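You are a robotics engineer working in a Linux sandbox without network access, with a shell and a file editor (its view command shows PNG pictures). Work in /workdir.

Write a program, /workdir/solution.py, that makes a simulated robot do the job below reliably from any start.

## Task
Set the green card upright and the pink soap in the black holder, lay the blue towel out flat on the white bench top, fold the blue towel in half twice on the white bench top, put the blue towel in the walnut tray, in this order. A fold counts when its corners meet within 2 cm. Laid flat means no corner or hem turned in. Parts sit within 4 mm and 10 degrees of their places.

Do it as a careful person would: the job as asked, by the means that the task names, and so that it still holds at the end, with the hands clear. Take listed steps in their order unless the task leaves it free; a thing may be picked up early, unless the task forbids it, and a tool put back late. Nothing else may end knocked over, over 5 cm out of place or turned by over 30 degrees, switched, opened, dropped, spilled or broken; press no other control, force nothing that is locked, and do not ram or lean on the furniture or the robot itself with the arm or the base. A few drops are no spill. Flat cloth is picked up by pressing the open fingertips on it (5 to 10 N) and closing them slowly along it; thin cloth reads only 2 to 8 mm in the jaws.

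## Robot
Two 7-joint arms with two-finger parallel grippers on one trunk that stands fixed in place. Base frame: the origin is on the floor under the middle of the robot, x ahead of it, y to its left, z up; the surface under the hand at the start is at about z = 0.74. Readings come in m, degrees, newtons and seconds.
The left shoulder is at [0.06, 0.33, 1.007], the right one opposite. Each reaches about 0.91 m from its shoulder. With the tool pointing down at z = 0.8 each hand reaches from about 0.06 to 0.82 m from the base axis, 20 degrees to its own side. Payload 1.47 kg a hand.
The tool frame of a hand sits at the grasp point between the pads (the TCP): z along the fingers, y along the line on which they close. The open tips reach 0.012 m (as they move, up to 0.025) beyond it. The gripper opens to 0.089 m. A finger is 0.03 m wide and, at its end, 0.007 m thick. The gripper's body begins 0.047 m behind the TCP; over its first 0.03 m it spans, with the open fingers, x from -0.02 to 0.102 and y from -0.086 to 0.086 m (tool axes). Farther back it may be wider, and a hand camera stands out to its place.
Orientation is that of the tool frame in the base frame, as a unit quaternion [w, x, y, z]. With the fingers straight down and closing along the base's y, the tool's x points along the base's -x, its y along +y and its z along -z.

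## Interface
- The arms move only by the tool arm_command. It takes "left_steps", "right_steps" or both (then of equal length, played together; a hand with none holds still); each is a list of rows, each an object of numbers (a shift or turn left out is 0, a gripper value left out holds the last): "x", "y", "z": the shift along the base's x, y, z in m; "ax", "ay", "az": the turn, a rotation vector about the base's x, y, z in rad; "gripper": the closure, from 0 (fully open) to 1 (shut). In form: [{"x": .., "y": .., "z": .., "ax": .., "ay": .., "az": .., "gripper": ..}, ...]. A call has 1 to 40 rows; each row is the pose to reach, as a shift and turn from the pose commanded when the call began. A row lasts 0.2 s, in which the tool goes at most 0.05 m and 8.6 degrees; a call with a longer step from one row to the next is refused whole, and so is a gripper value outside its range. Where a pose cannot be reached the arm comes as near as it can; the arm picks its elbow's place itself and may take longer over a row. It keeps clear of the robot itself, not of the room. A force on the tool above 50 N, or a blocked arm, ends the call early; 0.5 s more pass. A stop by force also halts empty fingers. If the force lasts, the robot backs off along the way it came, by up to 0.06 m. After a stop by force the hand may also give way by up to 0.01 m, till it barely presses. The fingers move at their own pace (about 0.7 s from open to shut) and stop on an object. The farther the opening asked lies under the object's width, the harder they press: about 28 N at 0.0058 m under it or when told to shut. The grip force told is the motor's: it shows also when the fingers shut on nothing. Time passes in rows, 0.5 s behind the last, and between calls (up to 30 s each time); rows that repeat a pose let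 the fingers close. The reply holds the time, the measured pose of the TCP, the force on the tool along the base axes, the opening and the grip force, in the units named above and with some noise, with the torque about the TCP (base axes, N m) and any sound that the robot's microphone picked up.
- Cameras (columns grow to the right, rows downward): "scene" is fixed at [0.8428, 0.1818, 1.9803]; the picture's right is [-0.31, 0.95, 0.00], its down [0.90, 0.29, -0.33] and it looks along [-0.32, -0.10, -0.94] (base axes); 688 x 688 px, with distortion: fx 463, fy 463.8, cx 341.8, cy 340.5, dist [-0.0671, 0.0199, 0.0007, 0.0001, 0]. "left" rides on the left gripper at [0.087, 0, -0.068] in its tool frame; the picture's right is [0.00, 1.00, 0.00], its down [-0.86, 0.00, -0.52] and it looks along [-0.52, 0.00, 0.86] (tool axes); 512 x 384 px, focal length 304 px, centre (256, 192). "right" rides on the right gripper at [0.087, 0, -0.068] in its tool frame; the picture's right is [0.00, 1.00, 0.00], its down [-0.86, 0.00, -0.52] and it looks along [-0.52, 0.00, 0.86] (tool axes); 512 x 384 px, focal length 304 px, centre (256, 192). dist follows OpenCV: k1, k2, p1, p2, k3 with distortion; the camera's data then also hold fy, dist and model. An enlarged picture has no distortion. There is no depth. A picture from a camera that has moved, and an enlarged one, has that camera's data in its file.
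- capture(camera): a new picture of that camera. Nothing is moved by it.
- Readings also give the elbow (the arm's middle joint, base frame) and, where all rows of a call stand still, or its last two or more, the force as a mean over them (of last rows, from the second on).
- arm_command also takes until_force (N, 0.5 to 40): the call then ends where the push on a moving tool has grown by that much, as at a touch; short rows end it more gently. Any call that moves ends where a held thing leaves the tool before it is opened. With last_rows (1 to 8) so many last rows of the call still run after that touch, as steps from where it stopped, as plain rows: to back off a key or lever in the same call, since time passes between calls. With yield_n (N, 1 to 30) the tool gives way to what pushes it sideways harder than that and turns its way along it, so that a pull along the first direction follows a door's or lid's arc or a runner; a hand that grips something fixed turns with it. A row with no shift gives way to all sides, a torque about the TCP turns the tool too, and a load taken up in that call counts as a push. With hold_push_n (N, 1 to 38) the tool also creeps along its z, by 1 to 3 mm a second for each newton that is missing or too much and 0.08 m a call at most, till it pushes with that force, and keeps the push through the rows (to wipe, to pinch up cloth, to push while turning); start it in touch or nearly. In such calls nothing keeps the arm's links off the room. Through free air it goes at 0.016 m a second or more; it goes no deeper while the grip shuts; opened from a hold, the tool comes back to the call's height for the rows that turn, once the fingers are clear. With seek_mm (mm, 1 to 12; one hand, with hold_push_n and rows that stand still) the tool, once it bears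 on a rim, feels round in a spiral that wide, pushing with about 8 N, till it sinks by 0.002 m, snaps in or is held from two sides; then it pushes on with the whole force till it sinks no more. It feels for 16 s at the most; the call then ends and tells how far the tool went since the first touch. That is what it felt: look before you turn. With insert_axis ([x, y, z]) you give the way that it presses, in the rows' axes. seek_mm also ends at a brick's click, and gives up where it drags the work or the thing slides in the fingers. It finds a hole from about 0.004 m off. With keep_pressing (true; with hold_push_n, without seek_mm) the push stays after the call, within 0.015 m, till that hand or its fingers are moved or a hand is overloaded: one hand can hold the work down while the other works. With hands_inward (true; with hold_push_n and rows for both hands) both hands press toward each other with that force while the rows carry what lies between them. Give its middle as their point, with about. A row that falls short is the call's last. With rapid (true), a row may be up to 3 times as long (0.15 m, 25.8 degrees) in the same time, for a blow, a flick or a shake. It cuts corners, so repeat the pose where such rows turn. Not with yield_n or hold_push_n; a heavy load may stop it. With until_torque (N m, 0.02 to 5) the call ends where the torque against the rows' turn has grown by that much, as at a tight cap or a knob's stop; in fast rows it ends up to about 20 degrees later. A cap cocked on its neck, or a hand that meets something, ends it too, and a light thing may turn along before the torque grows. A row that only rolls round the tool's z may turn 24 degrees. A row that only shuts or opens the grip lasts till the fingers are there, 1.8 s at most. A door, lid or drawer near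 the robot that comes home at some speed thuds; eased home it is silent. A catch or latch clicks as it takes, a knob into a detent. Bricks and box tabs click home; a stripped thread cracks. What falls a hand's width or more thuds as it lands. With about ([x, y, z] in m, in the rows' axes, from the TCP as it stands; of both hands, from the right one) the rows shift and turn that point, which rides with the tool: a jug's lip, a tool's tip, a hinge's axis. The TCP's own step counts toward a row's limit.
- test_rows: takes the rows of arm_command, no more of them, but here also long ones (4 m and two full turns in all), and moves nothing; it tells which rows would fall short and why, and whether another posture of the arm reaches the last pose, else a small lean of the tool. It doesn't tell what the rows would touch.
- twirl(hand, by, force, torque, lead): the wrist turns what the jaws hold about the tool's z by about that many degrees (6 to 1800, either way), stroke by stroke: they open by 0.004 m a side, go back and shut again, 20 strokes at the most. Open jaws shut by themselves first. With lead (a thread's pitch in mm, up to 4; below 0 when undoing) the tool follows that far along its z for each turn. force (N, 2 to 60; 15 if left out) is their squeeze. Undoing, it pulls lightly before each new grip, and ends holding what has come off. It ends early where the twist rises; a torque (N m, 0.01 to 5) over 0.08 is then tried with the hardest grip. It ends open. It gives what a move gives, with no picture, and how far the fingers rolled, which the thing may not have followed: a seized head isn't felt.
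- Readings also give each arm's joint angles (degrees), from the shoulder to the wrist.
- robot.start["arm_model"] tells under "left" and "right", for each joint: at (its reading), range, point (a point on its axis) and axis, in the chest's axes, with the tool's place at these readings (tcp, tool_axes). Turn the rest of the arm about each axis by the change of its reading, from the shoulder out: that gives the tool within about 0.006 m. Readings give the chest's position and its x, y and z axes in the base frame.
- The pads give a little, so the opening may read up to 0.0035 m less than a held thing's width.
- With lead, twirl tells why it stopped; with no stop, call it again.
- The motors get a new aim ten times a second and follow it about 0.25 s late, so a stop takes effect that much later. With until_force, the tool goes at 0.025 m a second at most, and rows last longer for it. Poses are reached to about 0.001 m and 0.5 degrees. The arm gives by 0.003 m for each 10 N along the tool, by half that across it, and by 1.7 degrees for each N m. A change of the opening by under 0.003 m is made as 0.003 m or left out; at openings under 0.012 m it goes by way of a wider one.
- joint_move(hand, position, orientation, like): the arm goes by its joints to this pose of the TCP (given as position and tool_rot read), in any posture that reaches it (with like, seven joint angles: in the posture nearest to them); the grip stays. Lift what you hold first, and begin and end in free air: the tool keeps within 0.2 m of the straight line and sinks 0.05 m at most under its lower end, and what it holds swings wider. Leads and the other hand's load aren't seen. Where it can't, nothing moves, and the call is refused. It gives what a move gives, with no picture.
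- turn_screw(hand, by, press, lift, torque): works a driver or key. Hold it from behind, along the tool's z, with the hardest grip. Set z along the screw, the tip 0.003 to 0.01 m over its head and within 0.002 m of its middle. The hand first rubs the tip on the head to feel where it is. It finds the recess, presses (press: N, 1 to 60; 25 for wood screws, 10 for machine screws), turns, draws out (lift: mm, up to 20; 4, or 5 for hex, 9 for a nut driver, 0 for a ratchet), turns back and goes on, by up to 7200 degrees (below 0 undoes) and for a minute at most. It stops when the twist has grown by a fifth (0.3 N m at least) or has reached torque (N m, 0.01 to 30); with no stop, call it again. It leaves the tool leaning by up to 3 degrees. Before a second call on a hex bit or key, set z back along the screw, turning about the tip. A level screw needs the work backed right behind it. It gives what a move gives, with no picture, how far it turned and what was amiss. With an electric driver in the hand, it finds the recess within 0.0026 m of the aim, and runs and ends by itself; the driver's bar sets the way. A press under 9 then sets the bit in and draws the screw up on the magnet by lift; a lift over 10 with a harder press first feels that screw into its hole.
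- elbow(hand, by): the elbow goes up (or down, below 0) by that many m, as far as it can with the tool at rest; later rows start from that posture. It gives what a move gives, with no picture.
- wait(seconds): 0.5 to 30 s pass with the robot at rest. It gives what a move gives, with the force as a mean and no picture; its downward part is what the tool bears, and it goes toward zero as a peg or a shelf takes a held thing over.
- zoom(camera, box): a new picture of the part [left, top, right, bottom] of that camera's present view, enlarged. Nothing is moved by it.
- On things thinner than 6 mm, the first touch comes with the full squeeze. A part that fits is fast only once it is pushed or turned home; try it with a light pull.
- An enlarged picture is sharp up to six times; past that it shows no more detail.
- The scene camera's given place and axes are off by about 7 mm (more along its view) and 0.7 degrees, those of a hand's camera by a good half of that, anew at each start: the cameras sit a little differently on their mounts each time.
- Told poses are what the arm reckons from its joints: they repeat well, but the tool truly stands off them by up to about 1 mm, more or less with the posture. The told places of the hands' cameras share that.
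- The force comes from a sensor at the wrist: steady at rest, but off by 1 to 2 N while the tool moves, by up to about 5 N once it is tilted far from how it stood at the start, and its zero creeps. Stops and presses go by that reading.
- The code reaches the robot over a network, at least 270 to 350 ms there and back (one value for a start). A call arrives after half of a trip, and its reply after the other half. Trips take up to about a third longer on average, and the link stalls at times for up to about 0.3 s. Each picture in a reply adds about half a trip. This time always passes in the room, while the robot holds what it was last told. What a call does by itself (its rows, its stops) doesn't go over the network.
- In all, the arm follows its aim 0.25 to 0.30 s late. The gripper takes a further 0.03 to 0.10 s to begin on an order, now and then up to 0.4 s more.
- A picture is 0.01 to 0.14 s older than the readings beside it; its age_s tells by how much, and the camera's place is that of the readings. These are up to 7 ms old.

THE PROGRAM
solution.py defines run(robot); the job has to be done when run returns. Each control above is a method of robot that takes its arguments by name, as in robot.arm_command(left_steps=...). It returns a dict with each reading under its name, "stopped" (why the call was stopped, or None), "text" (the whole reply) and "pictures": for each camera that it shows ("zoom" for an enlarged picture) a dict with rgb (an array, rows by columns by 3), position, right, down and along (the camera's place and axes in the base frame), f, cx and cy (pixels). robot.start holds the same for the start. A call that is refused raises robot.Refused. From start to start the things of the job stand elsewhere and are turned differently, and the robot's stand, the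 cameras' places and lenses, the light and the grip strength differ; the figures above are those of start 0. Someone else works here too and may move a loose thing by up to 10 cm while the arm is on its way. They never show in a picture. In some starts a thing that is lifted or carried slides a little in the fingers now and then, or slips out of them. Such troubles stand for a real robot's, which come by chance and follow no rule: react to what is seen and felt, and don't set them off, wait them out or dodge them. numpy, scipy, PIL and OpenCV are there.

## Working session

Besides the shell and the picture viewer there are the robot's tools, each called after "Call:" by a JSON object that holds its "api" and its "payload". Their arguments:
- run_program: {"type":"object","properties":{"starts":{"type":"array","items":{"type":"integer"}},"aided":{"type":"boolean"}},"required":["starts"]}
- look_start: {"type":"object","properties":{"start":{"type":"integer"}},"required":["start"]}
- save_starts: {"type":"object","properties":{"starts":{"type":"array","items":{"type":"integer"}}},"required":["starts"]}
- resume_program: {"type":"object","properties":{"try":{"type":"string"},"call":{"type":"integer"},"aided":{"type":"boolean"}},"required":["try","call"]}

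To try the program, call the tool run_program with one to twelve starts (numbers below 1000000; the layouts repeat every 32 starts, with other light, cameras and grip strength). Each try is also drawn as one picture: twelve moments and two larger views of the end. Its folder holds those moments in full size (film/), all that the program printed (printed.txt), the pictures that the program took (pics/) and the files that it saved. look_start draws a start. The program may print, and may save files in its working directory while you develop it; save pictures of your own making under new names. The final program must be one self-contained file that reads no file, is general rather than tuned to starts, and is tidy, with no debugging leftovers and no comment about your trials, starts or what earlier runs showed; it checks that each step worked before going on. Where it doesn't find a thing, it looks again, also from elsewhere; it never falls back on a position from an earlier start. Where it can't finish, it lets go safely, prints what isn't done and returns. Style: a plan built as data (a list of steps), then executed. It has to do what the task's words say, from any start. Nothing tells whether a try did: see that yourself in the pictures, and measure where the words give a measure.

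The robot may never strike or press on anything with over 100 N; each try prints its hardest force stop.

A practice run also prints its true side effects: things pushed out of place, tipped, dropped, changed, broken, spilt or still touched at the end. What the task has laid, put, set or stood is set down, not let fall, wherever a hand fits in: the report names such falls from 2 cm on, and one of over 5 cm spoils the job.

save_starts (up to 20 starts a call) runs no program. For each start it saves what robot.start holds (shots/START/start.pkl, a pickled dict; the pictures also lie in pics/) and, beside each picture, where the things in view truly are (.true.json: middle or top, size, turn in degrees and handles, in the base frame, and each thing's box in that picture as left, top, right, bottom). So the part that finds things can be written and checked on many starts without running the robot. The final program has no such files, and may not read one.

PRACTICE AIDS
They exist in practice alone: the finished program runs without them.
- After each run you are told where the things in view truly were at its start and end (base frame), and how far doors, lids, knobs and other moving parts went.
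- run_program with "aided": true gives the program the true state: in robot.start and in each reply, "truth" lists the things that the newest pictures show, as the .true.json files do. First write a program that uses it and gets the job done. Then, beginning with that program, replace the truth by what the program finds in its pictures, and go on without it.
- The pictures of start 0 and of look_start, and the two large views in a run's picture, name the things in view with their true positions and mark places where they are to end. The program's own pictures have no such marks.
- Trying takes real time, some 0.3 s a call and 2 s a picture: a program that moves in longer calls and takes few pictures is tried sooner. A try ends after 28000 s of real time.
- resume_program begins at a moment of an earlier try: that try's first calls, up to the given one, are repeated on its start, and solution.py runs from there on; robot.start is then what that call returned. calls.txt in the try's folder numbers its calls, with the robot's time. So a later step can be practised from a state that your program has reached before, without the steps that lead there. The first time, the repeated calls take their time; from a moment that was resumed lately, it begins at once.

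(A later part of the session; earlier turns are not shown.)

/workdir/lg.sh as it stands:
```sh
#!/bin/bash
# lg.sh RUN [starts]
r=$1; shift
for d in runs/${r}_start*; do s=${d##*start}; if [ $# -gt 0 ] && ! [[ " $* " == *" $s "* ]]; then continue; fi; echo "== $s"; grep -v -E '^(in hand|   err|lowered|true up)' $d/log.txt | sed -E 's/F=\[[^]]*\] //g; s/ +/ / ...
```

Call:
{"api": "run_program", "payload": {"starts": [66,90,73,72,93,83,91,95,70,71,76,78], "aided": true}}

```text
start 66: the program ran to its end; ended at 1346 s after 560 calls; force stops 0; side effects: none; picture: runs/136_start66/film.png
truly, at the start (base frame, m): black holder middle [0.267, 0.375, 0.755], turned 178.0 degrees; green card middle [0.566, 0.242, 0.783], turned -87.0 degrees; pink soap middle [0.379, 0.397, 0.749], turned -124.0 degrees; blue towel middle [0.366, 0.051, 0.763], its own corners [[0.279, -0.007, 0.743], [0.441, -0.02, 0.743], [0.366, 0.184, 0.743], [0.297, -0.022, 0.766]], 27% lying open; white bench top top [0.529, 0.0, 0.74], turned -90.0 degrees; tray top [0.427, -0.377, 0.745], turned -92.0 degrees; walnut tray middle [0.427, -0.377, 0.752], turned -92.0 degrees; cream card middle [0.608, 0.244, 0.783], turned -87.0 degrees
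truly, at the end (base frame, m): black holder middle [0.267, 0.375, 0.755], turned 178.0 degrees; green card middle [0.266, 0.343, 0.791], turned -2.0 degrees; pink soap middle [0.268, 0.394, 0.765], turned -2.0 degrees; blue towel middle [0.529, -0.125, 0.753], its own corners [[0.639, -0.075, 0.768], [0.636, -0.061, 0.743], [0.637, -0.06, 0.749], [0.642, -0.059, 0.762]], 27% lying open; white bench top top [0.529, 0.0, 0.74], turned -90.0 degrees; tray top [0.427, -0.377, 0.745], turned -92.0 degrees; walnut tray middle [0.427, -0.377, 0.752], turned -92.0 degrees

start 90: the program ran to its end; ended at 900 s after 558 calls; force stops 0; side effects: none; picture: runs/136_start90/film.png
truly, at the start (base frame, m): black holder middle [0.272, 0.344, 0.755], turned -125.0 degrees; green card middle [0.482, 0.345, 0.783], turned -84.0 degrees; pink soap middle [0.355, 0.216, 0.749], turned 73.0 degrees; blue towel middle [0.373, 0.06, 0.76], its own corners [[0.299, 0.037, 0.743], [0.429, -0.033, 0.743], [0.457, 0.213, 0.743], [0.255, 0.036, 0.776]], 29% lying open; white bench top top [0.529, 0.0, 0.74], turned -90.0 degrees; tray top [0.425, -0.247, 0.745], turned -89.0 degrees; walnut tray middle [0.425, -0.247, 0.752], turned -89.0 degrees; cream card middle [0.524, 0.349, 0.783], turned -84.0 degrees; red card middle [0.566, 0.354, 0.783], turned -84.0 degrees; oak card rack middle [0.524, 0.349, 0.751], turned -84.0 degrees
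truly, at the end (base frame, m): black holder middle [0.272, 0.344, 0.755], turned -125.0 degrees; green card middle [0.482, 0.345, 0.783], turned -84.0 degrees; pink soap middle [0.355, 0.216, 0.749], turned 73.0 degrees; blue towel middle [0.373, 0.06, 0.76], its own corners [[0.299, 0.037, 0.743], [0.429, -0.033, 0.743], [0.457, 0.213, 0.743], [0.255, 0.036, 0.776]], 29% lying open; white bench top top [0.529, 0.0, 0.74], turned -90.0 degrees; tray top [0.425, -0.247, 0.745], turned -89.0 degrees; cream card middle [0.524, 0.349, 0.783], turned -84.0 degrees; oak card rack middle [0.524, 0.349, 0.751], turned -84.0 degrees; red card middle [0.566, 0.354, 0.783], turned -84.0 degrees; walnut tray middle [0.425, -0.247, 0.752], turned -89.0 degrees
trouble: the green card is not to be seen
trouble: the green card is not to be seen
trouble: the green card is not to be seen
trouble: the green card is not to be seen
trouble: the green card is not to be seen
trouble: the green card is not to be seen
trouble: the green card is not to be seen
trouble: the green card is not to be seen
trouble: the green card is not to be seen
trouble: the green card is not to be seen
trouble: the green card is not to be seen
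trouble: the green card is not to be seen
trouble: the green card is not to be seen
trouble: the green card is not to be seen
trouble: the green card is not to be seen
trouble: the green card is not to be seen
trouble: the green card is not to be seen
trouble: the green card is not to be seen
trouble: the green card is not to be seen
trouble: the green card is not to be seen
not done: set the green card upright in the black holder
not done: set the pink soap in the black holder
not done: lay the blue towel out flat
not done: fold the blue towel in half
not done: fold the blue towel in half again
not done: put the blue towel in the walnut tray

start 73: the program ran to its end; ended at 1325 s after 532 calls; force stops 0; side effects: none; picture: runs/136_start73/film.png
truly, at the start (base frame, m): black holder middle [0.455, 0.617, 0.755], turned -88.0 degrees; green card middle [0.721, 0.649, 0.783], turned -125.0 degrees; pink soap middle [0.481, 0.729, 0.749], turned -147.0 degrees; blue towel middle [0.595, 0.305, 0.762], its own corners [[0.529, 0.284, 0.743], [0.642, 0.208, 0.743], [0.679, 0.441, 0.743], [0.498, 0.257, 0.777]], 27% lying open; white bench top top [0.679, 0.3, 0.74], turned -90.0 degrees; tray top [0.526, -0.005, 0.745], turned -98.0 degrees; walnut tray middle [0.526, -0.005, 0.752], turned -98.0 degrees
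truly, at the end (base frame, m): black holder middle [0.455, 0.617, 0.755], turned -88.0 degrees; green card middle [0.489, 0.617, 0.791], turned -88.0 degrees; pink soap middle [0.437, 0.617, 0.765], turned -88.0 degrees; blue towel middle [0.602, 0.301, 0.745], its own corners [[0.579, 0.563, 0.743], [0.836, 0.425, 0.755], [0.623, 0.051, 0.777], [0.373, 0.182, 0.743]], 98% lying open; white bench top top [0.679, 0.3, 0.74], turned -90.0 degrees; tray top [0.526, -0.005, 0.745], turned -98.0 degrees
trouble: no short hem of the towel could be taken
trouble: the hands would meet
trouble: no short hem of the towel could be taken
trouble: the hands would meet
trouble: no short hem of the towel could be taken
trouble: the hands would meet
trouble: no short hem of the towel could be taken
trouble: the hands would meet
trouble: no short hem of the towel could be taken
trouble: the hands would meet
trouble: no short hem of the towel could be taken
trouble: the hands would meet
trouble: no short hem of the towel could be taken
trouble: the hands would meet
trouble: no short hem of the towel could be taken
trouble: the hands would meet
trouble: no short hem of the towel could be taken
trouble: the hands would meet
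trouble: no short hem of the towel could be taken
trouble: the hands would meet

start 72: the program ran to its end; ended at 856 s after 389 calls; force stops 0; side effects: none; picture: runs/136_start72/film.png
truly, at the start (base frame, m): black holder middle [0.326, 0.091, 0.755], turned -164.0 degrees; green card middle [0.62, 0.163, 0.783], turned -112.0 degrees; pink soap middle [0.343, 0.241, 0.749], turned -42.0 degrees; blue towel middle [0.399, -0.127, 0.76], its own corners [[0.321, -0.125, 0.744], [0.418, -0.237, 0.743], [0.548, -0.019, 0.743], [0.27, -0.084, 0.75]], 33% lying open; white bench top top [0.579, -0.15, 0.74], turned -90.0 degrees; tray top [0.468, -0.366, 0.745], turned -74.0 degrees; cream card middle [0.659, 0.148, 0.783], turned -112.0 degrees; walnut tray middle [0.468, -0.366, 0.752], turned -74.0 degrees; oak card rack middle [0.659, 0.148, 0.751], turned -112.0 degrees; red card middle [0.698, 0.132, 0.783], turned -112.0 degrees
truly, at the end (base frame, m): black holder middle [0.326, 0.091, 0.755], turned -164.0 degrees; green card middle [0.334, 0.063, 0.791], turned -164.0 degrees; pink soap middle [0.321, 0.109, 0.765], turned 16.0 degrees; blue towel middle [0.75, -0.054, 0.754], its own corners [[0.87, -0.027, 0.773], [0.868, 0.006, 0.743], [0.851, 0.003, 0.751], [0.86, 0.006, 0.761]], 29% lying open; white bench top top [0.579, -0.15, 0.74], turned -90.0 degrees; tray top [0.468, -0.367, 0.745], turned -74.0 degrees; walnut tray middle [0.468, -0.367, 0.752], turned -74.0 degrees
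trouble: no short hem of the towel could be taken

start 93: the program ran to its end; ended at 1390 s after 576 calls; force stops 0; side effects: none; picture: runs/136_start93/film.png
truly, at the start (base frame, m): black holder middle [0.453, -0.002, 0.755], turned 137.0 degrees; green card middle [0.67, -0.126, 0.783], turned -56.0 degrees; pink soap middle [0.69, 0.018, 0.749], turned 166.0 degrees; blue towel middle [0.596, -0.31, 0.762], its own corners [[0.519, -0.314, 0.743], [0.633, -0.405, 0.743], [0.697, -0.177, 0.743], [0.48, -0.308, 0.79]], 27% lying open; white bench top top [0.729, -0.4, 0.74], turned -90.0 degrees; tray top [0.561, -0.777, 0.745], turned -85.0 degrees; cream card middle [0.705, -0.102, 0.783], turned -56.0 degrees; red card middle [0.74, -0.079, 0.783], turned -56.0 degrees; oak card rack middle [0.705, -0.102, 0.751], turned -56.0 degrees
truly, at the end (base frame, m): black holder middle [0.454, -0.001, 0.755], turned 137.0 degrees; green card middle [0.433, -0.023, 0.791], turned -43.0 degrees; pink soap middle [0.467, 0.013, 0.765], turned 137.0 degrees; blue towel middle [0.7, -0.327, 0.747], its own corners [[0.482, -0.47, 0.749], [0.6, -0.276, 0.743], [0.913, -0.182, 0.746], [0.904, -0.423, 0.756]], 72% lying open; white bench top top [0.729, -0.4, 0.74], turned -90.0 degrees; tray top [0.561, -0.777, 0.745], turned -85.0 degrees
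trouble: no short hem of the towel could be taken
trouble: an arm fell short
trouble: no short hem of the towel could be taken
trouble: an arm fell short
trouble: no short hem of the towel could be taken

start 83: the program ran to its end; ended at 1208 s after 531 calls; force stops 0; side effects: none; picture: runs/136_start83/film.png
truly, at the start (base frame, m): black holder middle [0.349, 0.172, 0.755], turned 97.0 degrees; green card middle [0.537, 0.246, 0.783], turned -70.0 degrees; pink soap middle [0.294, 0.28, 0.749], turned -130.0 degrees; blue towel middle [0.483, -0.047, 0.759], its own corners [[0.4, -0.048, 0.743], [0.506, -0.157, 0.743], [0.606, 0.088, 0.744], [0.353, -0.033, 0.76]], 34% lying open; white bench top top [0.529, -0.1, 0.74], turned -90.0 degrees; tray top [0.5, -0.456, 0.745], turned -65.0 degrees; cream card middle [0.577, 0.26, 0.783], turned -70.0 degrees; red card middle [0.616, 0.275, 0.783], turned -70.0 degrees; oak card rack middle [0.577, 0.26, 0.751], turned -70.0 degrees; walnut tray middle [0.5, -0.456, 0.752], turned -65.0 degrees
truly, at the end (base frame, m): black holder middle [0.349, 0.172, 0.755], turned 97.0 degrees; green card middle [0.317, 0.166, 0.791], turned -83.0 degrees; pink soap middle [0.366, 0.175, 0.765], turned 97.0 degrees; blue towel middle [0.509, -0.475, 0.76], its own corners [[0.574, -0.362, 0.765], [0.571, -0.369, 0.757], [0.571, -0.37, 0.748], [0.574, -0.376, 0.774]], 26% lying open; white bench top top [0.529, -0.1, 0.74], turned -90.0 degrees; tray top [0.5, -0.456, 0.745], turned -65.0 degrees; walnut tray middle [0.5, -0.456, 0.752], turned -65.0 degrees; cream card middle [0.576, 0.26, 0.783], turned -70.0 degrees
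trouble: no short hem of the towel could be taken
trouble: the hands would meet

start 91: the program ran to its end; ended at 864 s after 368 calls; force stops 0; side effects: none; picture: runs/136_start91/film.png
truly, at the start (base frame, m): black holder middle [0.493, 0.039, 0.755], turned -142.0 degrees; green card middle [0.659, 0.065, 0.783], turned -106.0 degrees; pink soap middle [0.637, 0.24, 0.749], turned 127.0 degrees; blue towel middle [0.501, -0.195, 0.762], its own corners [[0.436, -0.199, 0.743], [0.527, -0.301, 0.743], [0.613, -0.07, 0.743], [0.386, -0.203, 0.759]], 29% lying open; white bench top top [0.679, -0.25, 0.74], turned -90.0 degrees; tray top [0.608, -0.556, 0.745], turned -92.0 degrees; walnut tray middle [0.608, -0.556, 0.752], turned -92.0 degrees; cream card middle [0.7, 0.054, 0.783], turned -106.0 degrees; oak card rack middle [0.7, 0.054, 0.751], turned -106.0 degrees; red card middle [0.74, 0.042, 0.783], turned -106.0 degrees
truly, at the end (base frame, m): black holder middle [0.492, 0.041, 0.755], turned -144.0 degrees; green card middle [0.512, 0.016, 0.791], turned 36.0 degrees; pink soap middle [0.481, 0.055, 0.765], turned -143.0 degrees; blue towel middle [0.518, -0.126, 0.753], its own corners [[0.62, -0.052, 0.767], [0.615, -0.054, 0.743], [0.618, -0.054, 0.748], [0.62, -0.033, 0.752]], 28% lying open; white bench top top [0.679, -0.25, 0.74], turned -90.0 degrees; tray top [0.608, -0.556, 0.745], turned -92.0 degrees; walnut tray middle [0.608, -0.556, 0.752], turned -92.0 degrees
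trouble: the card does not come free of what it stands in
trouble: the top layer of the towel is not smooth

start 95: the program ran to its end; ended at 820 s after 383 calls; force stops 0; side effects: none; picture: runs/136_start95/film.png
truly, at the start (base frame, m): black holder middle [0.376, 0.593, 0.755], turned -54.0 degrees; green card middle [0.626, 0.545, 0.783], turned -60.0 degrees; pink soap middle [0.5, 0.672, 0.749], turned -103.0 degrees; blue towel middle [0.408, 0.348, 0.759], its own corners [[0.341, 0.326, 0.743], [0.453, 0.243, 0.743], [0.521, 0.493, 0.743], [0.29, 0.342, 0.761]], 32% lying open; white bench top top [0.579, 0.3, 0.74], turned -90.0 degrees; tray top [0.476, -0.048, 0.745], turned -83.0 degrees; walnut tray middle [0.476, -0.048, 0.752], turned -83.0 degrees; cream card middle [0.662, 0.566, 0.783], turned -60.0 degrees; oak card rack middle [0.662, 0.566, 0.751], turned -60.0 degrees
truly, at the end (base frame, m): black holder middle [0.376, 0.593, 0.755], turned -54.0 degrees; green card middle [0.402, 0.612, 0.791], turned 126.0 degrees; pink soap middle [0.362, 0.583, 0.765], turned -54.0 degrees; blue towel middle [0.474, -0.06, 0.758], its own corners [[0.575, 0.015, 0.748], [0.578, 0.005, 0.767], [0.579, 0.014, 0.763], [0.576, 0.011, 0.754]], 26% lying open; white bench top top [0.579, 0.3, 0.74], turned -90.0 degrees; tray top [0.476, -0.048, 0.745], turned -83.0 degrees; cream card middle [0.662, 0.566, 0.783], turned -60.0 degrees
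trouble: the top layer of the towel is not smooth

start 70: the program ran to its end; ended at 487 s after 231 calls; force stops 0; side effects: none; picture: runs/136_start70/film.png
truly, at the start (base frame, m): black holder middle [0.438, 0.737, 0.755], turned -2.0 degrees; green card middle [0.573, 0.628, 0.783], turned -68.0 degrees; pink soap middle [0.443, 0.549, 0.749], turned 114.0 degrees; blue towel middle [0.423, 0.304, 0.759], its own corners [[0.36, 0.277, 0.743], [0.473, 0.202, 0.743], [0.539, 0.447, 0.743], [0.292, 0.318, 0.764]], 32% lying open; white bench top top [0.629, 0.25, 0.74], turned -90.0 degrees; tray top [0.485, -0.129, 0.745], turned -101.0 degrees; walnut tray middle [0.485, -0.129, 0.752], turned -101.0 degrees
truly, at the end (base frame, m): black holder middle [0.438, 0.737, 0.755], turned -2.0 degrees; green card middle [0.439, 0.769, 0.791], turned 178.0 degrees; pink soap middle [0.439, 0.719, 0.765], turned -2.0 degrees; blue towel middle [0.483, -0.131, 0.76], its own corners [[0.595, -0.075, 0.762], [0.592, -0.077, 0.754], [0.59, -0.076, 0.748], [0.593, -0.085, 0.768]], 25% lying open; white bench top top [0.629, 0.25, 0.74], turned -90.0 degrees; tray top [0.485, -0.129, 0.745], turned -101.0 degrees; cream card middle [0.612, 0.644, 0.783], turned -68.0 degrees; oak card rack middle [0.612, 0.644, 0.751], turned -68.0 degrees; red card middle [0.651, 0.659, 0.783], turned -68.0 degrees
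trouble: stopped in row 7 (left hand): the arm was blocked (arm near the other arm); the commanded pose is now the measured one

start 71: the program ran to its end; ended at 577 s after 286 calls; force stops 0; side effects: none; picture: runs/136_start71/film.png
truly, at the start (base frame, m): black holder middle [0.449, 0.642, 0.755], turned 11.0 degrees; green card middle [0.66, 0.514, 0.783], turned -78.0 degrees; pink soap middle [0.52, 0.536, 0.749], turned -6.0 degrees; blue towel middle [0.525, 0.279, 0.759], its own corners [[0.45, 0.236, 0.743], [0.598, 0.197, 0.743], [0.585, 0.445, 0.744], [0.405, 0.23, 0.757]], 31% lying open; white bench top top [0.629, 0.25, 0.74], turned -90.0 degrees; tray top [0.514, -0.017, 0.745], turned -96.0 degrees; walnut tray middle [0.514, -0.017, 0.752], turned -96.0 degrees; cream card middle [0.701, 0.523, 0.783], turned -78.0 degrees; oak card rack middle [0.701, 0.523, 0.751], turned -78.0 degrees; red card middle [0.742, 0.531, 0.783], turned -78.0 degrees
truly, at the end (base frame, m): black holder middle [0.449, 0.642, 0.755], turned 11.0 degrees; green card middle [0.444, 0.672, 0.791], turned -168.0 degrees; pink soap middle [0.453, 0.624, 0.765], turned -168.0 degrees; blue towel middle [0.516, -0.014, 0.758], its own corners [[0.632, 0.057, 0.76], [0.624, 0.035, 0.753], [0.615, 0.037, 0.748], [0.633, 0.044, 0.768]], 28% lying open; white bench top top [0.629, 0.25, 0.74], turned -90.0 degrees; tray top [0.514, -0.017, 0.745], turned -96.0 degrees
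trouble: stopped in row 6 (left hand): the arm was blocked (arm near the other arm); the commanded pose is now the measured one

start 76: the program ran to its end; ended at 469 s after 222 calls; force stops 0; side effects: none; picture: runs/136_start76/film.png
truly, at the start (base frame, m): black holder middle [0.364, 0.272, 0.755], turned -94.0 degrees; green card middle [0.506, 0.124, 0.783], turned -92.0 degrees; pink soap middle [0.357, 0.103, 0.749], turned 146.0 degrees; blue towel middle [0.419, -0.049, 0.759], its own corners [[0.351, -0.05, 0.743], [0.442, -0.155, 0.743], [0.532, 0.068, 0.743], [0.29, -0.029, 0.758]], 31% lying open; white bench top top [0.579, -0.15, 0.74], turned -90.0 degrees; tray top [0.546, -0.408, 0.745], turned -76.0 degrees; cream card middle [0.548, 0.122, 0.783], turned -92.0 degrees; red card middle [0.59, 0.121, 0.783], turned -92.0 degrees; oak card rack middle [0.548, 0.122, 0.751], turned -92.0 degrees; walnut tray middle [0.546, -0.408, 0.752], turned -76.0 degrees
truly, at the end (base frame, m): black holder middle [0.364, 0.272, 0.755], turned -94.0 degrees; green card middle [0.396, 0.27, 0.791], turned -94.0 degrees; pink soap middle [0.346, 0.273, 0.765], turned -95.0 degrees; blue towel middle [0.56, -0.47, 0.759], its own corners [[0.644, -0.392, 0.748], [0.658, -0.396, 0.768], [0.657, -0.383, 0.761], [0.645, -0.395, 0.754]], 26% lying open; white bench top top [0.579, -0.15, 0.74], turned -90.0 degrees; tray top [0.556, -0.451, 0.745], turned -75.0 degrees; walnut tray middle [0.556, -0.451, 0.752], turned -75.0 degrees

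start 78: the program ran to its end; ended at 874 s after 397 calls; force stops 0; side effects: none; picture: runs/136_start78/film.png
truly, at the start (base frame, m): black holder middle [0.542, 0.203, 0.755], turned 38.0 degrees; green card middle [0.748, 0.292, 0.783], turned -116.0 degrees; pink soap middle [0.586, 0.382, 0.749], turned 62.0 degrees; blue towel middle [0.556, -0.096, 0.763], its own corners [[0.478, -0.089, 0.743], [0.571, -0.217, 0.749], [0.701, -0.108, 0.75], [0.455, -0.111, 0.748]], 25% lying open; white bench top top [0.729, -0.1, 0.74], turned -90.0 degrees; tray top [0.679, -0.332, 0.745], turned -103.0 degrees; walnut tray middle [0.679, -0.332, 0.752], turned -103.0 degrees
truly, at the end (base frame, m): black holder middle [0.542, 0.203, 0.755], turned 38.0 degrees; green card middle [0.521, 0.227, 0.791], turned -141.0 degrees; pink soap middle [0.553, 0.189, 0.765], turned 39.0 degrees; blue towel middle [0.668, -0.384, 0.759], its own corners [[0.782, -0.343, 0.749], [0.779, -0.345, 0.767], [0.785, -0.334, 0.764], [0.785, -0.342, 0.755]], 25% lying open; white bench top top [0.729, -0.1, 0.74], turned -90.0 degrees; tray top [0.672, -0.366, 0.745], turned -103.0 degrees
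```

```bash
cd /workdir; W=150 ./lg.sh 136 90 | head -30; W=170 ./lg.sh 136 66 | grep -v -E 'survey|close|pinched|again|HELD|raised' | head -120
```

```text
== 90
[0 rt0] CK 0 STEP 0 get ready
 survey {'tray': [433, -257], 'soap': [363, 214]}
 survey {'tray': [433, -257], 'soap': [363, 214]}
[25 rt35] CK 14 STEP 1 set the green card upright in the 
TROUBLE the green card is not to be seen
 survey {'tray': [433, -257], 'soap': [363, 214]}
TROUBLE the green card is not to be seen
FAILED set the green card upright in the black holder
[105 rt141] CK 66 STEP 1 set the green card upright in the 
TROUBLE the green card is not to be seen
 survey {'tray': [433, -257], 'soap': [363, 214]}
TROUBLE the green card is not to be seen
FAILED set the green card upright in the black holder
[191 rt244] CK 120 STEP 1 set the green card upright in the 
TROUBLE the green card is not to be seen
 survey {'tray': [433, -257], 'soap': [363, 214]}
TROUBLE the green card is not to be seen
FAILED set the green card upright in the black holder
[276 rt351] CK 174 STEP 1 set the green card upright in the 
TROUBLE the green card is not to be seen
 survey {'tray': [433, -257], 'soap': [363, 214]}
TROUBLE the green card is not to be seen
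FAILED set the green card upright in the black holder
[365 rt462] CK 229 STEP 1 set the green card upright in the 
TROUBLE the green card is not to be seen
 survey {'tray': [433, -257], 'soap': [363, 214]}
TROUBLE the green card is not to be seen
FAILED set the green card upright in the black holder
[452 rt566] CK 283 STEP 1 set the green card upright in the 
== 66
[0 rt0] CK 0 STEP 0 get ready
[23 rt32] CK 13 STEP 1 set the green card upright in the 
 load green card 0.4 lean [0. 0.] left
seated green card 0.9850746268656716 [ 0.2989 -0.2744 -0.2123] 1.7426593883636108 -0.25461077223627626
[88 rt119] CK 45 STEP 2 set the pink soap in the black hol
 load pink soap 0.6 lean [0. 0.] left
seated pink soap 1.0 [ 0.1229 -4.4956 1.3249] 0.11542498003123995 -0.18569306867038904
[128 rt171] CK 66 STEP 3 lay the blue towel out flat
 flat site 0.0 [ 0.52 -0.06] 0
 tray gap 0.05945926408857806
[133 rt180] look 69 area 0.26 open 0.27 | 2.2 #0 d45 | 2.7 #2 d2
 pair 99 []
[158 rt244] look 78 area 0.37 open 0.37 | 0.2 #1 d3
 TRAIL 78 second l #3 open 0.37 q3 1 D r0.21 z14 in 69 - | B r0.21 z 3 in 17 - | C r0.39 z 6 in 0 dbt 0.2
 second 7.0 [7.5 7. ]
[186.6 rt334] stretched 0.454 stopped in row 13 (left hand): the force on the tool changed by as muc l: p=[0.227 0.171 1.2 ] o=0.0065 r: p=[ 0.227 -0.283 1.2 ] o=0.0043
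 wide right {'left': (np.float64(0.1), [0.47, 0.0], 180), 'right': (np.float64(0.1), [0.47, 0.0], 180)}
[200 rt387] look 92 area 0.49 open 0.49 | 0.0 #0 d3 | 0.0 #2 d3 | 4.0 #3 d0
 TRAIL 92 second r #1 open 0.49 q3 45 D r0.22 z 4 in 1 dbt 0.0 | B r0.33 z 4 in 2 dbt 0.0 | C r0.47 z 8 in 2 dbt 4.0
 second 0.5 [2.2 0.5]
[226.8 rt485] stretched 0.240 stopped in row 6 (right hand): the force on the tool changed by as muc l: p=[0.228 0.063 1.2 ] o=0.0048 r: p=[ 0.228 -0.176 1.2 ] o=0.0043
[243 rt528] look 108 area 0.69 open 0.69 | 0.0 #3 d7 | 0.2 #0 d6 | 4.9 #1 d8
 flat? [-82. -76. -34. -30. -84. -71.] 0.985 1.01
[243 rt528] TRUE top-base L,R [[406, 23], [-345, 30]] z [3, 3, 13, 3] open 0.69
FAILED lay the blue towel out flat
[243 rt528] CK 108 STEP 3 lay the blue towel out flat
 flat site 0.08 [ 0.53 -0.01] -5
 tray gap 0.11362630671912431
[243 rt533] look 109 area 0.69 open 0.69 | 0.0 #3 d7 | 0.4 #0 d6 | 5.2 #1 d8
 pair 9.0 [25.3 9. ]
[280.5 rt617] stretched 0.400 stopped in row 9 (left hand): the force on the tool changed by as much l: p=[0.258 0.214 1.2 ] o=0.0065 r: p=[ 0.221 -0.185 1.201] o=0.0067
 wide left {'left': (np.float64(0.4), [0.55, -0.04], 60), 'right': (np.float64(0.6), [0.49, -0.0], -140)}
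[303 rt687] look 126 area 0.97 open 0.96 | 0.0 #3 d7 | 0.0 #1 d7 | 0.0 #2 d7
 TRAIL 126 second l #0 open 0.96 q3 23 D r0.25 z 5 in 4 dbt 0.0 | B r0.43 z 9 in 4 dbt 0.0 | C r0.50 z 3 in 5 dbt 0.0
 second 1.0 [2.6 1. ]
[324.6 rt760] stretched 0.230 stopped in row 4 (right hand): the force on the tool changed by as muc l: p=[0.249 0.129 1.2 ] o=0.0065 r: p=[ 0.229 -0.1 1.201] o=0.0053
[339 rt798] look 142 area 0.80 open 0.79 | 0.0 #1 d6 | 0.0 #2 d7 | 5.0 #0 d8
 flat? [ -2. 7. -50. -154. -135. -35.] 0.985 1.166
 TRUE open 0.79 top 0.772
FAILED lay the blue towel out flat
[339 rt798] CK 142 STEP 3 lay the blue towel out flat
 flat site 0.0 [ 0.52 -0.06] 0
 tray gap 0.0594061373101618
[339 rt803] look 143 area 0.80 open 0.79 | 0.0 #2 d6 | 0.0 #1 d6 | 4.9 #0 d7
 pair 15.8 [15.8 25.5]
[377.7 rt890] stretched 0.404 stopped in row 7 (left hand): the force on the tool changed by as much l: p=[0.228 0.141 1.2 ] o=0.0048 r: p=[ 0.228 -0.263 1.2 ] o=0.0067
 wide right {'left': (np.float64(0.4), [0.56, -0.05], 60), 'right': (np.float64(0.7), [0.49, -0.0], -140)}
[400 rt959] look 160 area 0.96 open 0.97 | 0.0 #0 d6 | 0.7 #2 d5
 TRAIL 160 second r #1 open 0.97 q3 32 D r0.26 z 3 in 2 dbt 0.0 | B r0.41 z 3 in 5 dbt 0.7 | C r0.46 z 3 in 6 dbt13.2
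 second 3.9 [ 3.9 110.4]
[424.4 rt1035] stretched 0.204 stopped in row 2 (left hand): the force on the tool changed by as much l: p=[0.228 0.042 1.201] o=0.0048 r: p=[ 0.225 -0.162 1.199] o=0.007
[439 rt1073] look 176 area 0.79 open 0.77 | 0.0 #3 d7 | 1.1 #1 d48 | 2.7 #0 d6 | 4.3 #2 d30
 flat? [-32. 0. -58. -46. -39. -49.] 0.985 1.011
 TRUE open 0.77 top 0.773
FAILED lay the blue towel out flat
[439 rt1073] CK 176 STEP 3 lay the blue towel out flat
 flat site 0.0 [ 0.52 -0.06] 0
 tray gap 0.05940791317582507
[439 rt1077] look 177 area 0.79 open 0.77 | 0.0 #3 d6 | 1.2 #1 d48 | 2.3 #0 d6 | 4.0 #2 d30
 pair 10.9 [10.9 14. 32.5 12.7]
[481.6 rt1171] stretched 0.500 l: p=[0.227 0.189 1.201] o=0.0065 r: p=[ 0.228 -0.311 1.2 ] o=0.0053
 wide left {'left': (np.float64(0.1), [0.48, -0.04], 40), 'right': (np.float64(0.2), [0.48, -0.01], 180)}
[497 rt1207] look 193 area 0.58 open 0.58 | 0.0 #2 d6 | 0.1 #0 d6 | 5.4 #1 d8
 TRAIL 193 second l #3 open 0.58 q3 -43 D r0.25 z 3 in 4 dbt 0.0 | B r0.38 z 3 in 2 dbt 0.1 | C r0.42 z 9 in 8 dbt 5.4
 second 0.9 [2.7 0.9]
[517.1 rt1255] stretched 0.237 stopped in row 5 (left hand): the force on the tool changed by as much l: p=[0.228 0.057 1.2 ] o=0.006 r: p=[ 0.227 -0.179 1.199] o=0.0043
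[538 rt1287] look 210 area 0.88 open 0.87 | 0.0 #1 d6 | 0.1 #0 d6 | 5.2 #2 d20
 flat? [ 4. -12. -32. -49. -39. -28.] 0.985 1.027
 TRUE open 0.87 top 0.786
FAILED lay the blue towel out flat
[538 rt1287] CK 210 STEP 3 lay the blue towel out flat
 flat site 0.0 [ 0.52 -0.06] 0
 tray gap 0.059344970930311755
[538 rt1291] look 211 area 0.88 open 0.87 | 0.0 #1 d6 | 0.2 #0 d6 | 4.9 #2 d20
 pair 1.8 [1.8]
[568.9 rt1357] stretched 0.263 stopped in row 5 (left hand): the force on the tool changed by as much l: p=[0.227 0.071 1.2 ] o=0.0048 r: p=[ 0.227 -0.192 1.2 ] o=0.0048
[586 rt1395] look 230 area 1.03 open 1.0 | 0.0 #2 d6 | 0.0 #1 d7 | 0.2 #0 d7 | 0.4 #3 d6
 flat? [-1. 4. -4. 1. 3. -2.] 0.999 1.031
 TRUE open 1.0 top 0.748
[586 rt1395] CK 230 STEP 4 fold the blue towel in half
[586 rt1396] look 231 area 1.03 open 1.0 | 0.0 #3 d6 | 0.0 #2 d6 | 0.0 #0 d7 | 0.1 #1 d7
 pull -0.11 0.0
[624 rt1485] look 248 area 0.51 open 0.51 | 0.0 #2 d6 | 0.0 #1 d214 | 0.1 #3 d7 | 0.3 #0 d220
 sides [295.9 219.6 291.6 220.5] filled 1.025 yaw 1 [ 0.517 -0.067]
[624 rt1485] TRUE top-base L,R [[1, -2], [7, 1]] z [4, 3, 12, 16] open 0.51
 plain True
 layers 249 scene est [[0, 0], [0, 0], [1, 1]] 1.9 | true [[7, 1]] SPREAD 7.1 top err [1, -5]
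 layers 250 scene est [[1, -2], [-1, 0], [-1, 0]] 1.9 | true [[1, -2]] SPREAD 2.2 top err [1, -5]
[624 rt1490] look 251 area 0.51 open 0.51 | 0.0 #2 d7 | 0.0 #1 d214 | 0.1 #3 d7 | 0.5 #0 d220
 tray gap 0.05448555459468639
[624 rt1491] look 252 area 0.51 open 0.51 | 0.0 #2 d6 | 0.0 #1 d214 | 0.1 #3 d7 | 0.5 #0 d220
 second fold [(np.float64(4.1), {'right': (0.022,), 'left': (0, 0)}, {'right': 180, 'left': 180})]
 OVER rel [[2, -2], [-1, -67], [5, -67]] z [4, 15, 57, 71] hands [[-18, -62], [-192, -68]] seen [-0.0, 2.0] base [614.0, 90.0] [0.0101, 0.0089]
 layers 266 right est [[9, 11], [1, 24], [1, 24]] 23.7 | true [[3, -2], [0, 7], [1, -17]] SPREAD 24.0 top err [-7, 2]
 overhang 6.7
[668 rt1563] look 270 area 0.26 open 0.27 | 0.0 #1 d139 | 0.3 #1 d255 | 3.1 #3 d2 | 3.9 #0 d218
 layers 271 scene est [[0, 22], [0, 22], [-1, 23]] 23.0 | true [[3, -2], [0, 7], [0, -17]] SPREAD 24.0 top err [1, -5]
[668 rt1565] lag 23.0 layers [[0, 0], [3, -2], [0, 7], [0, -17]] z [4, 10, 19, 27] # [0, 3, 2, 1] SPREAD 24.0 open 0.27 top 0.776
[668 rt1567] look 272 area 0.26 open 0.27 | 0.1 #1 d139 | 0.3 #1 d256 | 3.0 #0 d3 | 3.9 #0 d219
[668 rt1568] look 273 area 0.26 open 0.27 | 0.0 #1 d139 | 0.9 #1 d256 | 3.1 #0 d3 | 4.8 #0 d218
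 carrier [(np.float64(19.7783913008306), 'left', 180), (np.float64(16.482751762627597), 'right', 180)]
[698 rt1628] look 285 area 0.24 open 0.25 | 0.6 #1 d136 | 3.1 #3 d1 | 3.5 #0 d204
 layers 286 scene est [[-3, 22], [-3, 22], [-4, 22]] 22.8 | true [[2, -3], [0, 4], [4, -19]] SPREAD 23.3 top err [0, -6]
[698 rt1630] lag 22.4 layers [[0, 0], [2, -3], [0, 4], [4, -19]] z [4, 11, 19, 27] # [0, 3, 2, 1] SPREAD 23.3 open 0.25 top 0.778
[698 rt1631] look 287 area 0.25 open 0.25 | 0.6 #1 d136 | 3.0 #0 d206 | 3.1 #3 d2 | 4.5 #1 d249
[698 rt1633] look 288 area 0.24 open 0.25 | 3.1 #3 d1 | 4.6 #0 d203 | 4.8 #1 d249 | 4.9 #1 d136
 carrier [(np.float64(19.903290168553074), 'left', 180), (np.float64(16.280634702945164), 'right', 180)]
[725 rt1691] look 301 area 0.24 open 0.24 | 1.7 #1 d136 | 3.0 #3 d2 | 5.2 #2 d217
 sides [138.4 193.4 145.5 216.4] filled 1.062 yaw 0 [ 0.517 -0.165]
[725 rt1691] TRUE layers [[0, 0], [0, -7], [-2, 1], [-1, -19]] z [5, 10, 19, 27] # [0, 3, 2, 1] SPREAD 20.0 open 0.24 top 0.785
 plain True
[725 rt1693] look 302 area 0.24 open 0.24 | 2.2 #1 d137 | 3.0 #3 d2
 sides [138. 196.9 145.9 216.8] filled 1.063 yaw -0 [ 0.517 -0.164]
[725 rt1693] TRUE layers [[0, 0], [0, -7], [-2, 1], [-1, -19]] z [5, 10, 19, 27] # [0, 3, 2, 1] SPREAD 20.0 open 0.24 top 0.785
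 plain True
[725 rt1695] look 303 area 0.24 open 0.24 | 1.9 #1 d137 | 3.0 #3 d3
 flat? [-154. -240. -145. -218. -273. -275.] 0.985 1.06
[725 rt1695] TRUE layers [[0, 0], [0, -7], [-2, 1], [-1, -19]] z [5, 10, 19, 27] # [0, 3, 2, 1] SPREAD 20.0 open 0.24 top 0.785
[725 rt1695] CK 303 STEP 3 lay the blue towel out flat
```

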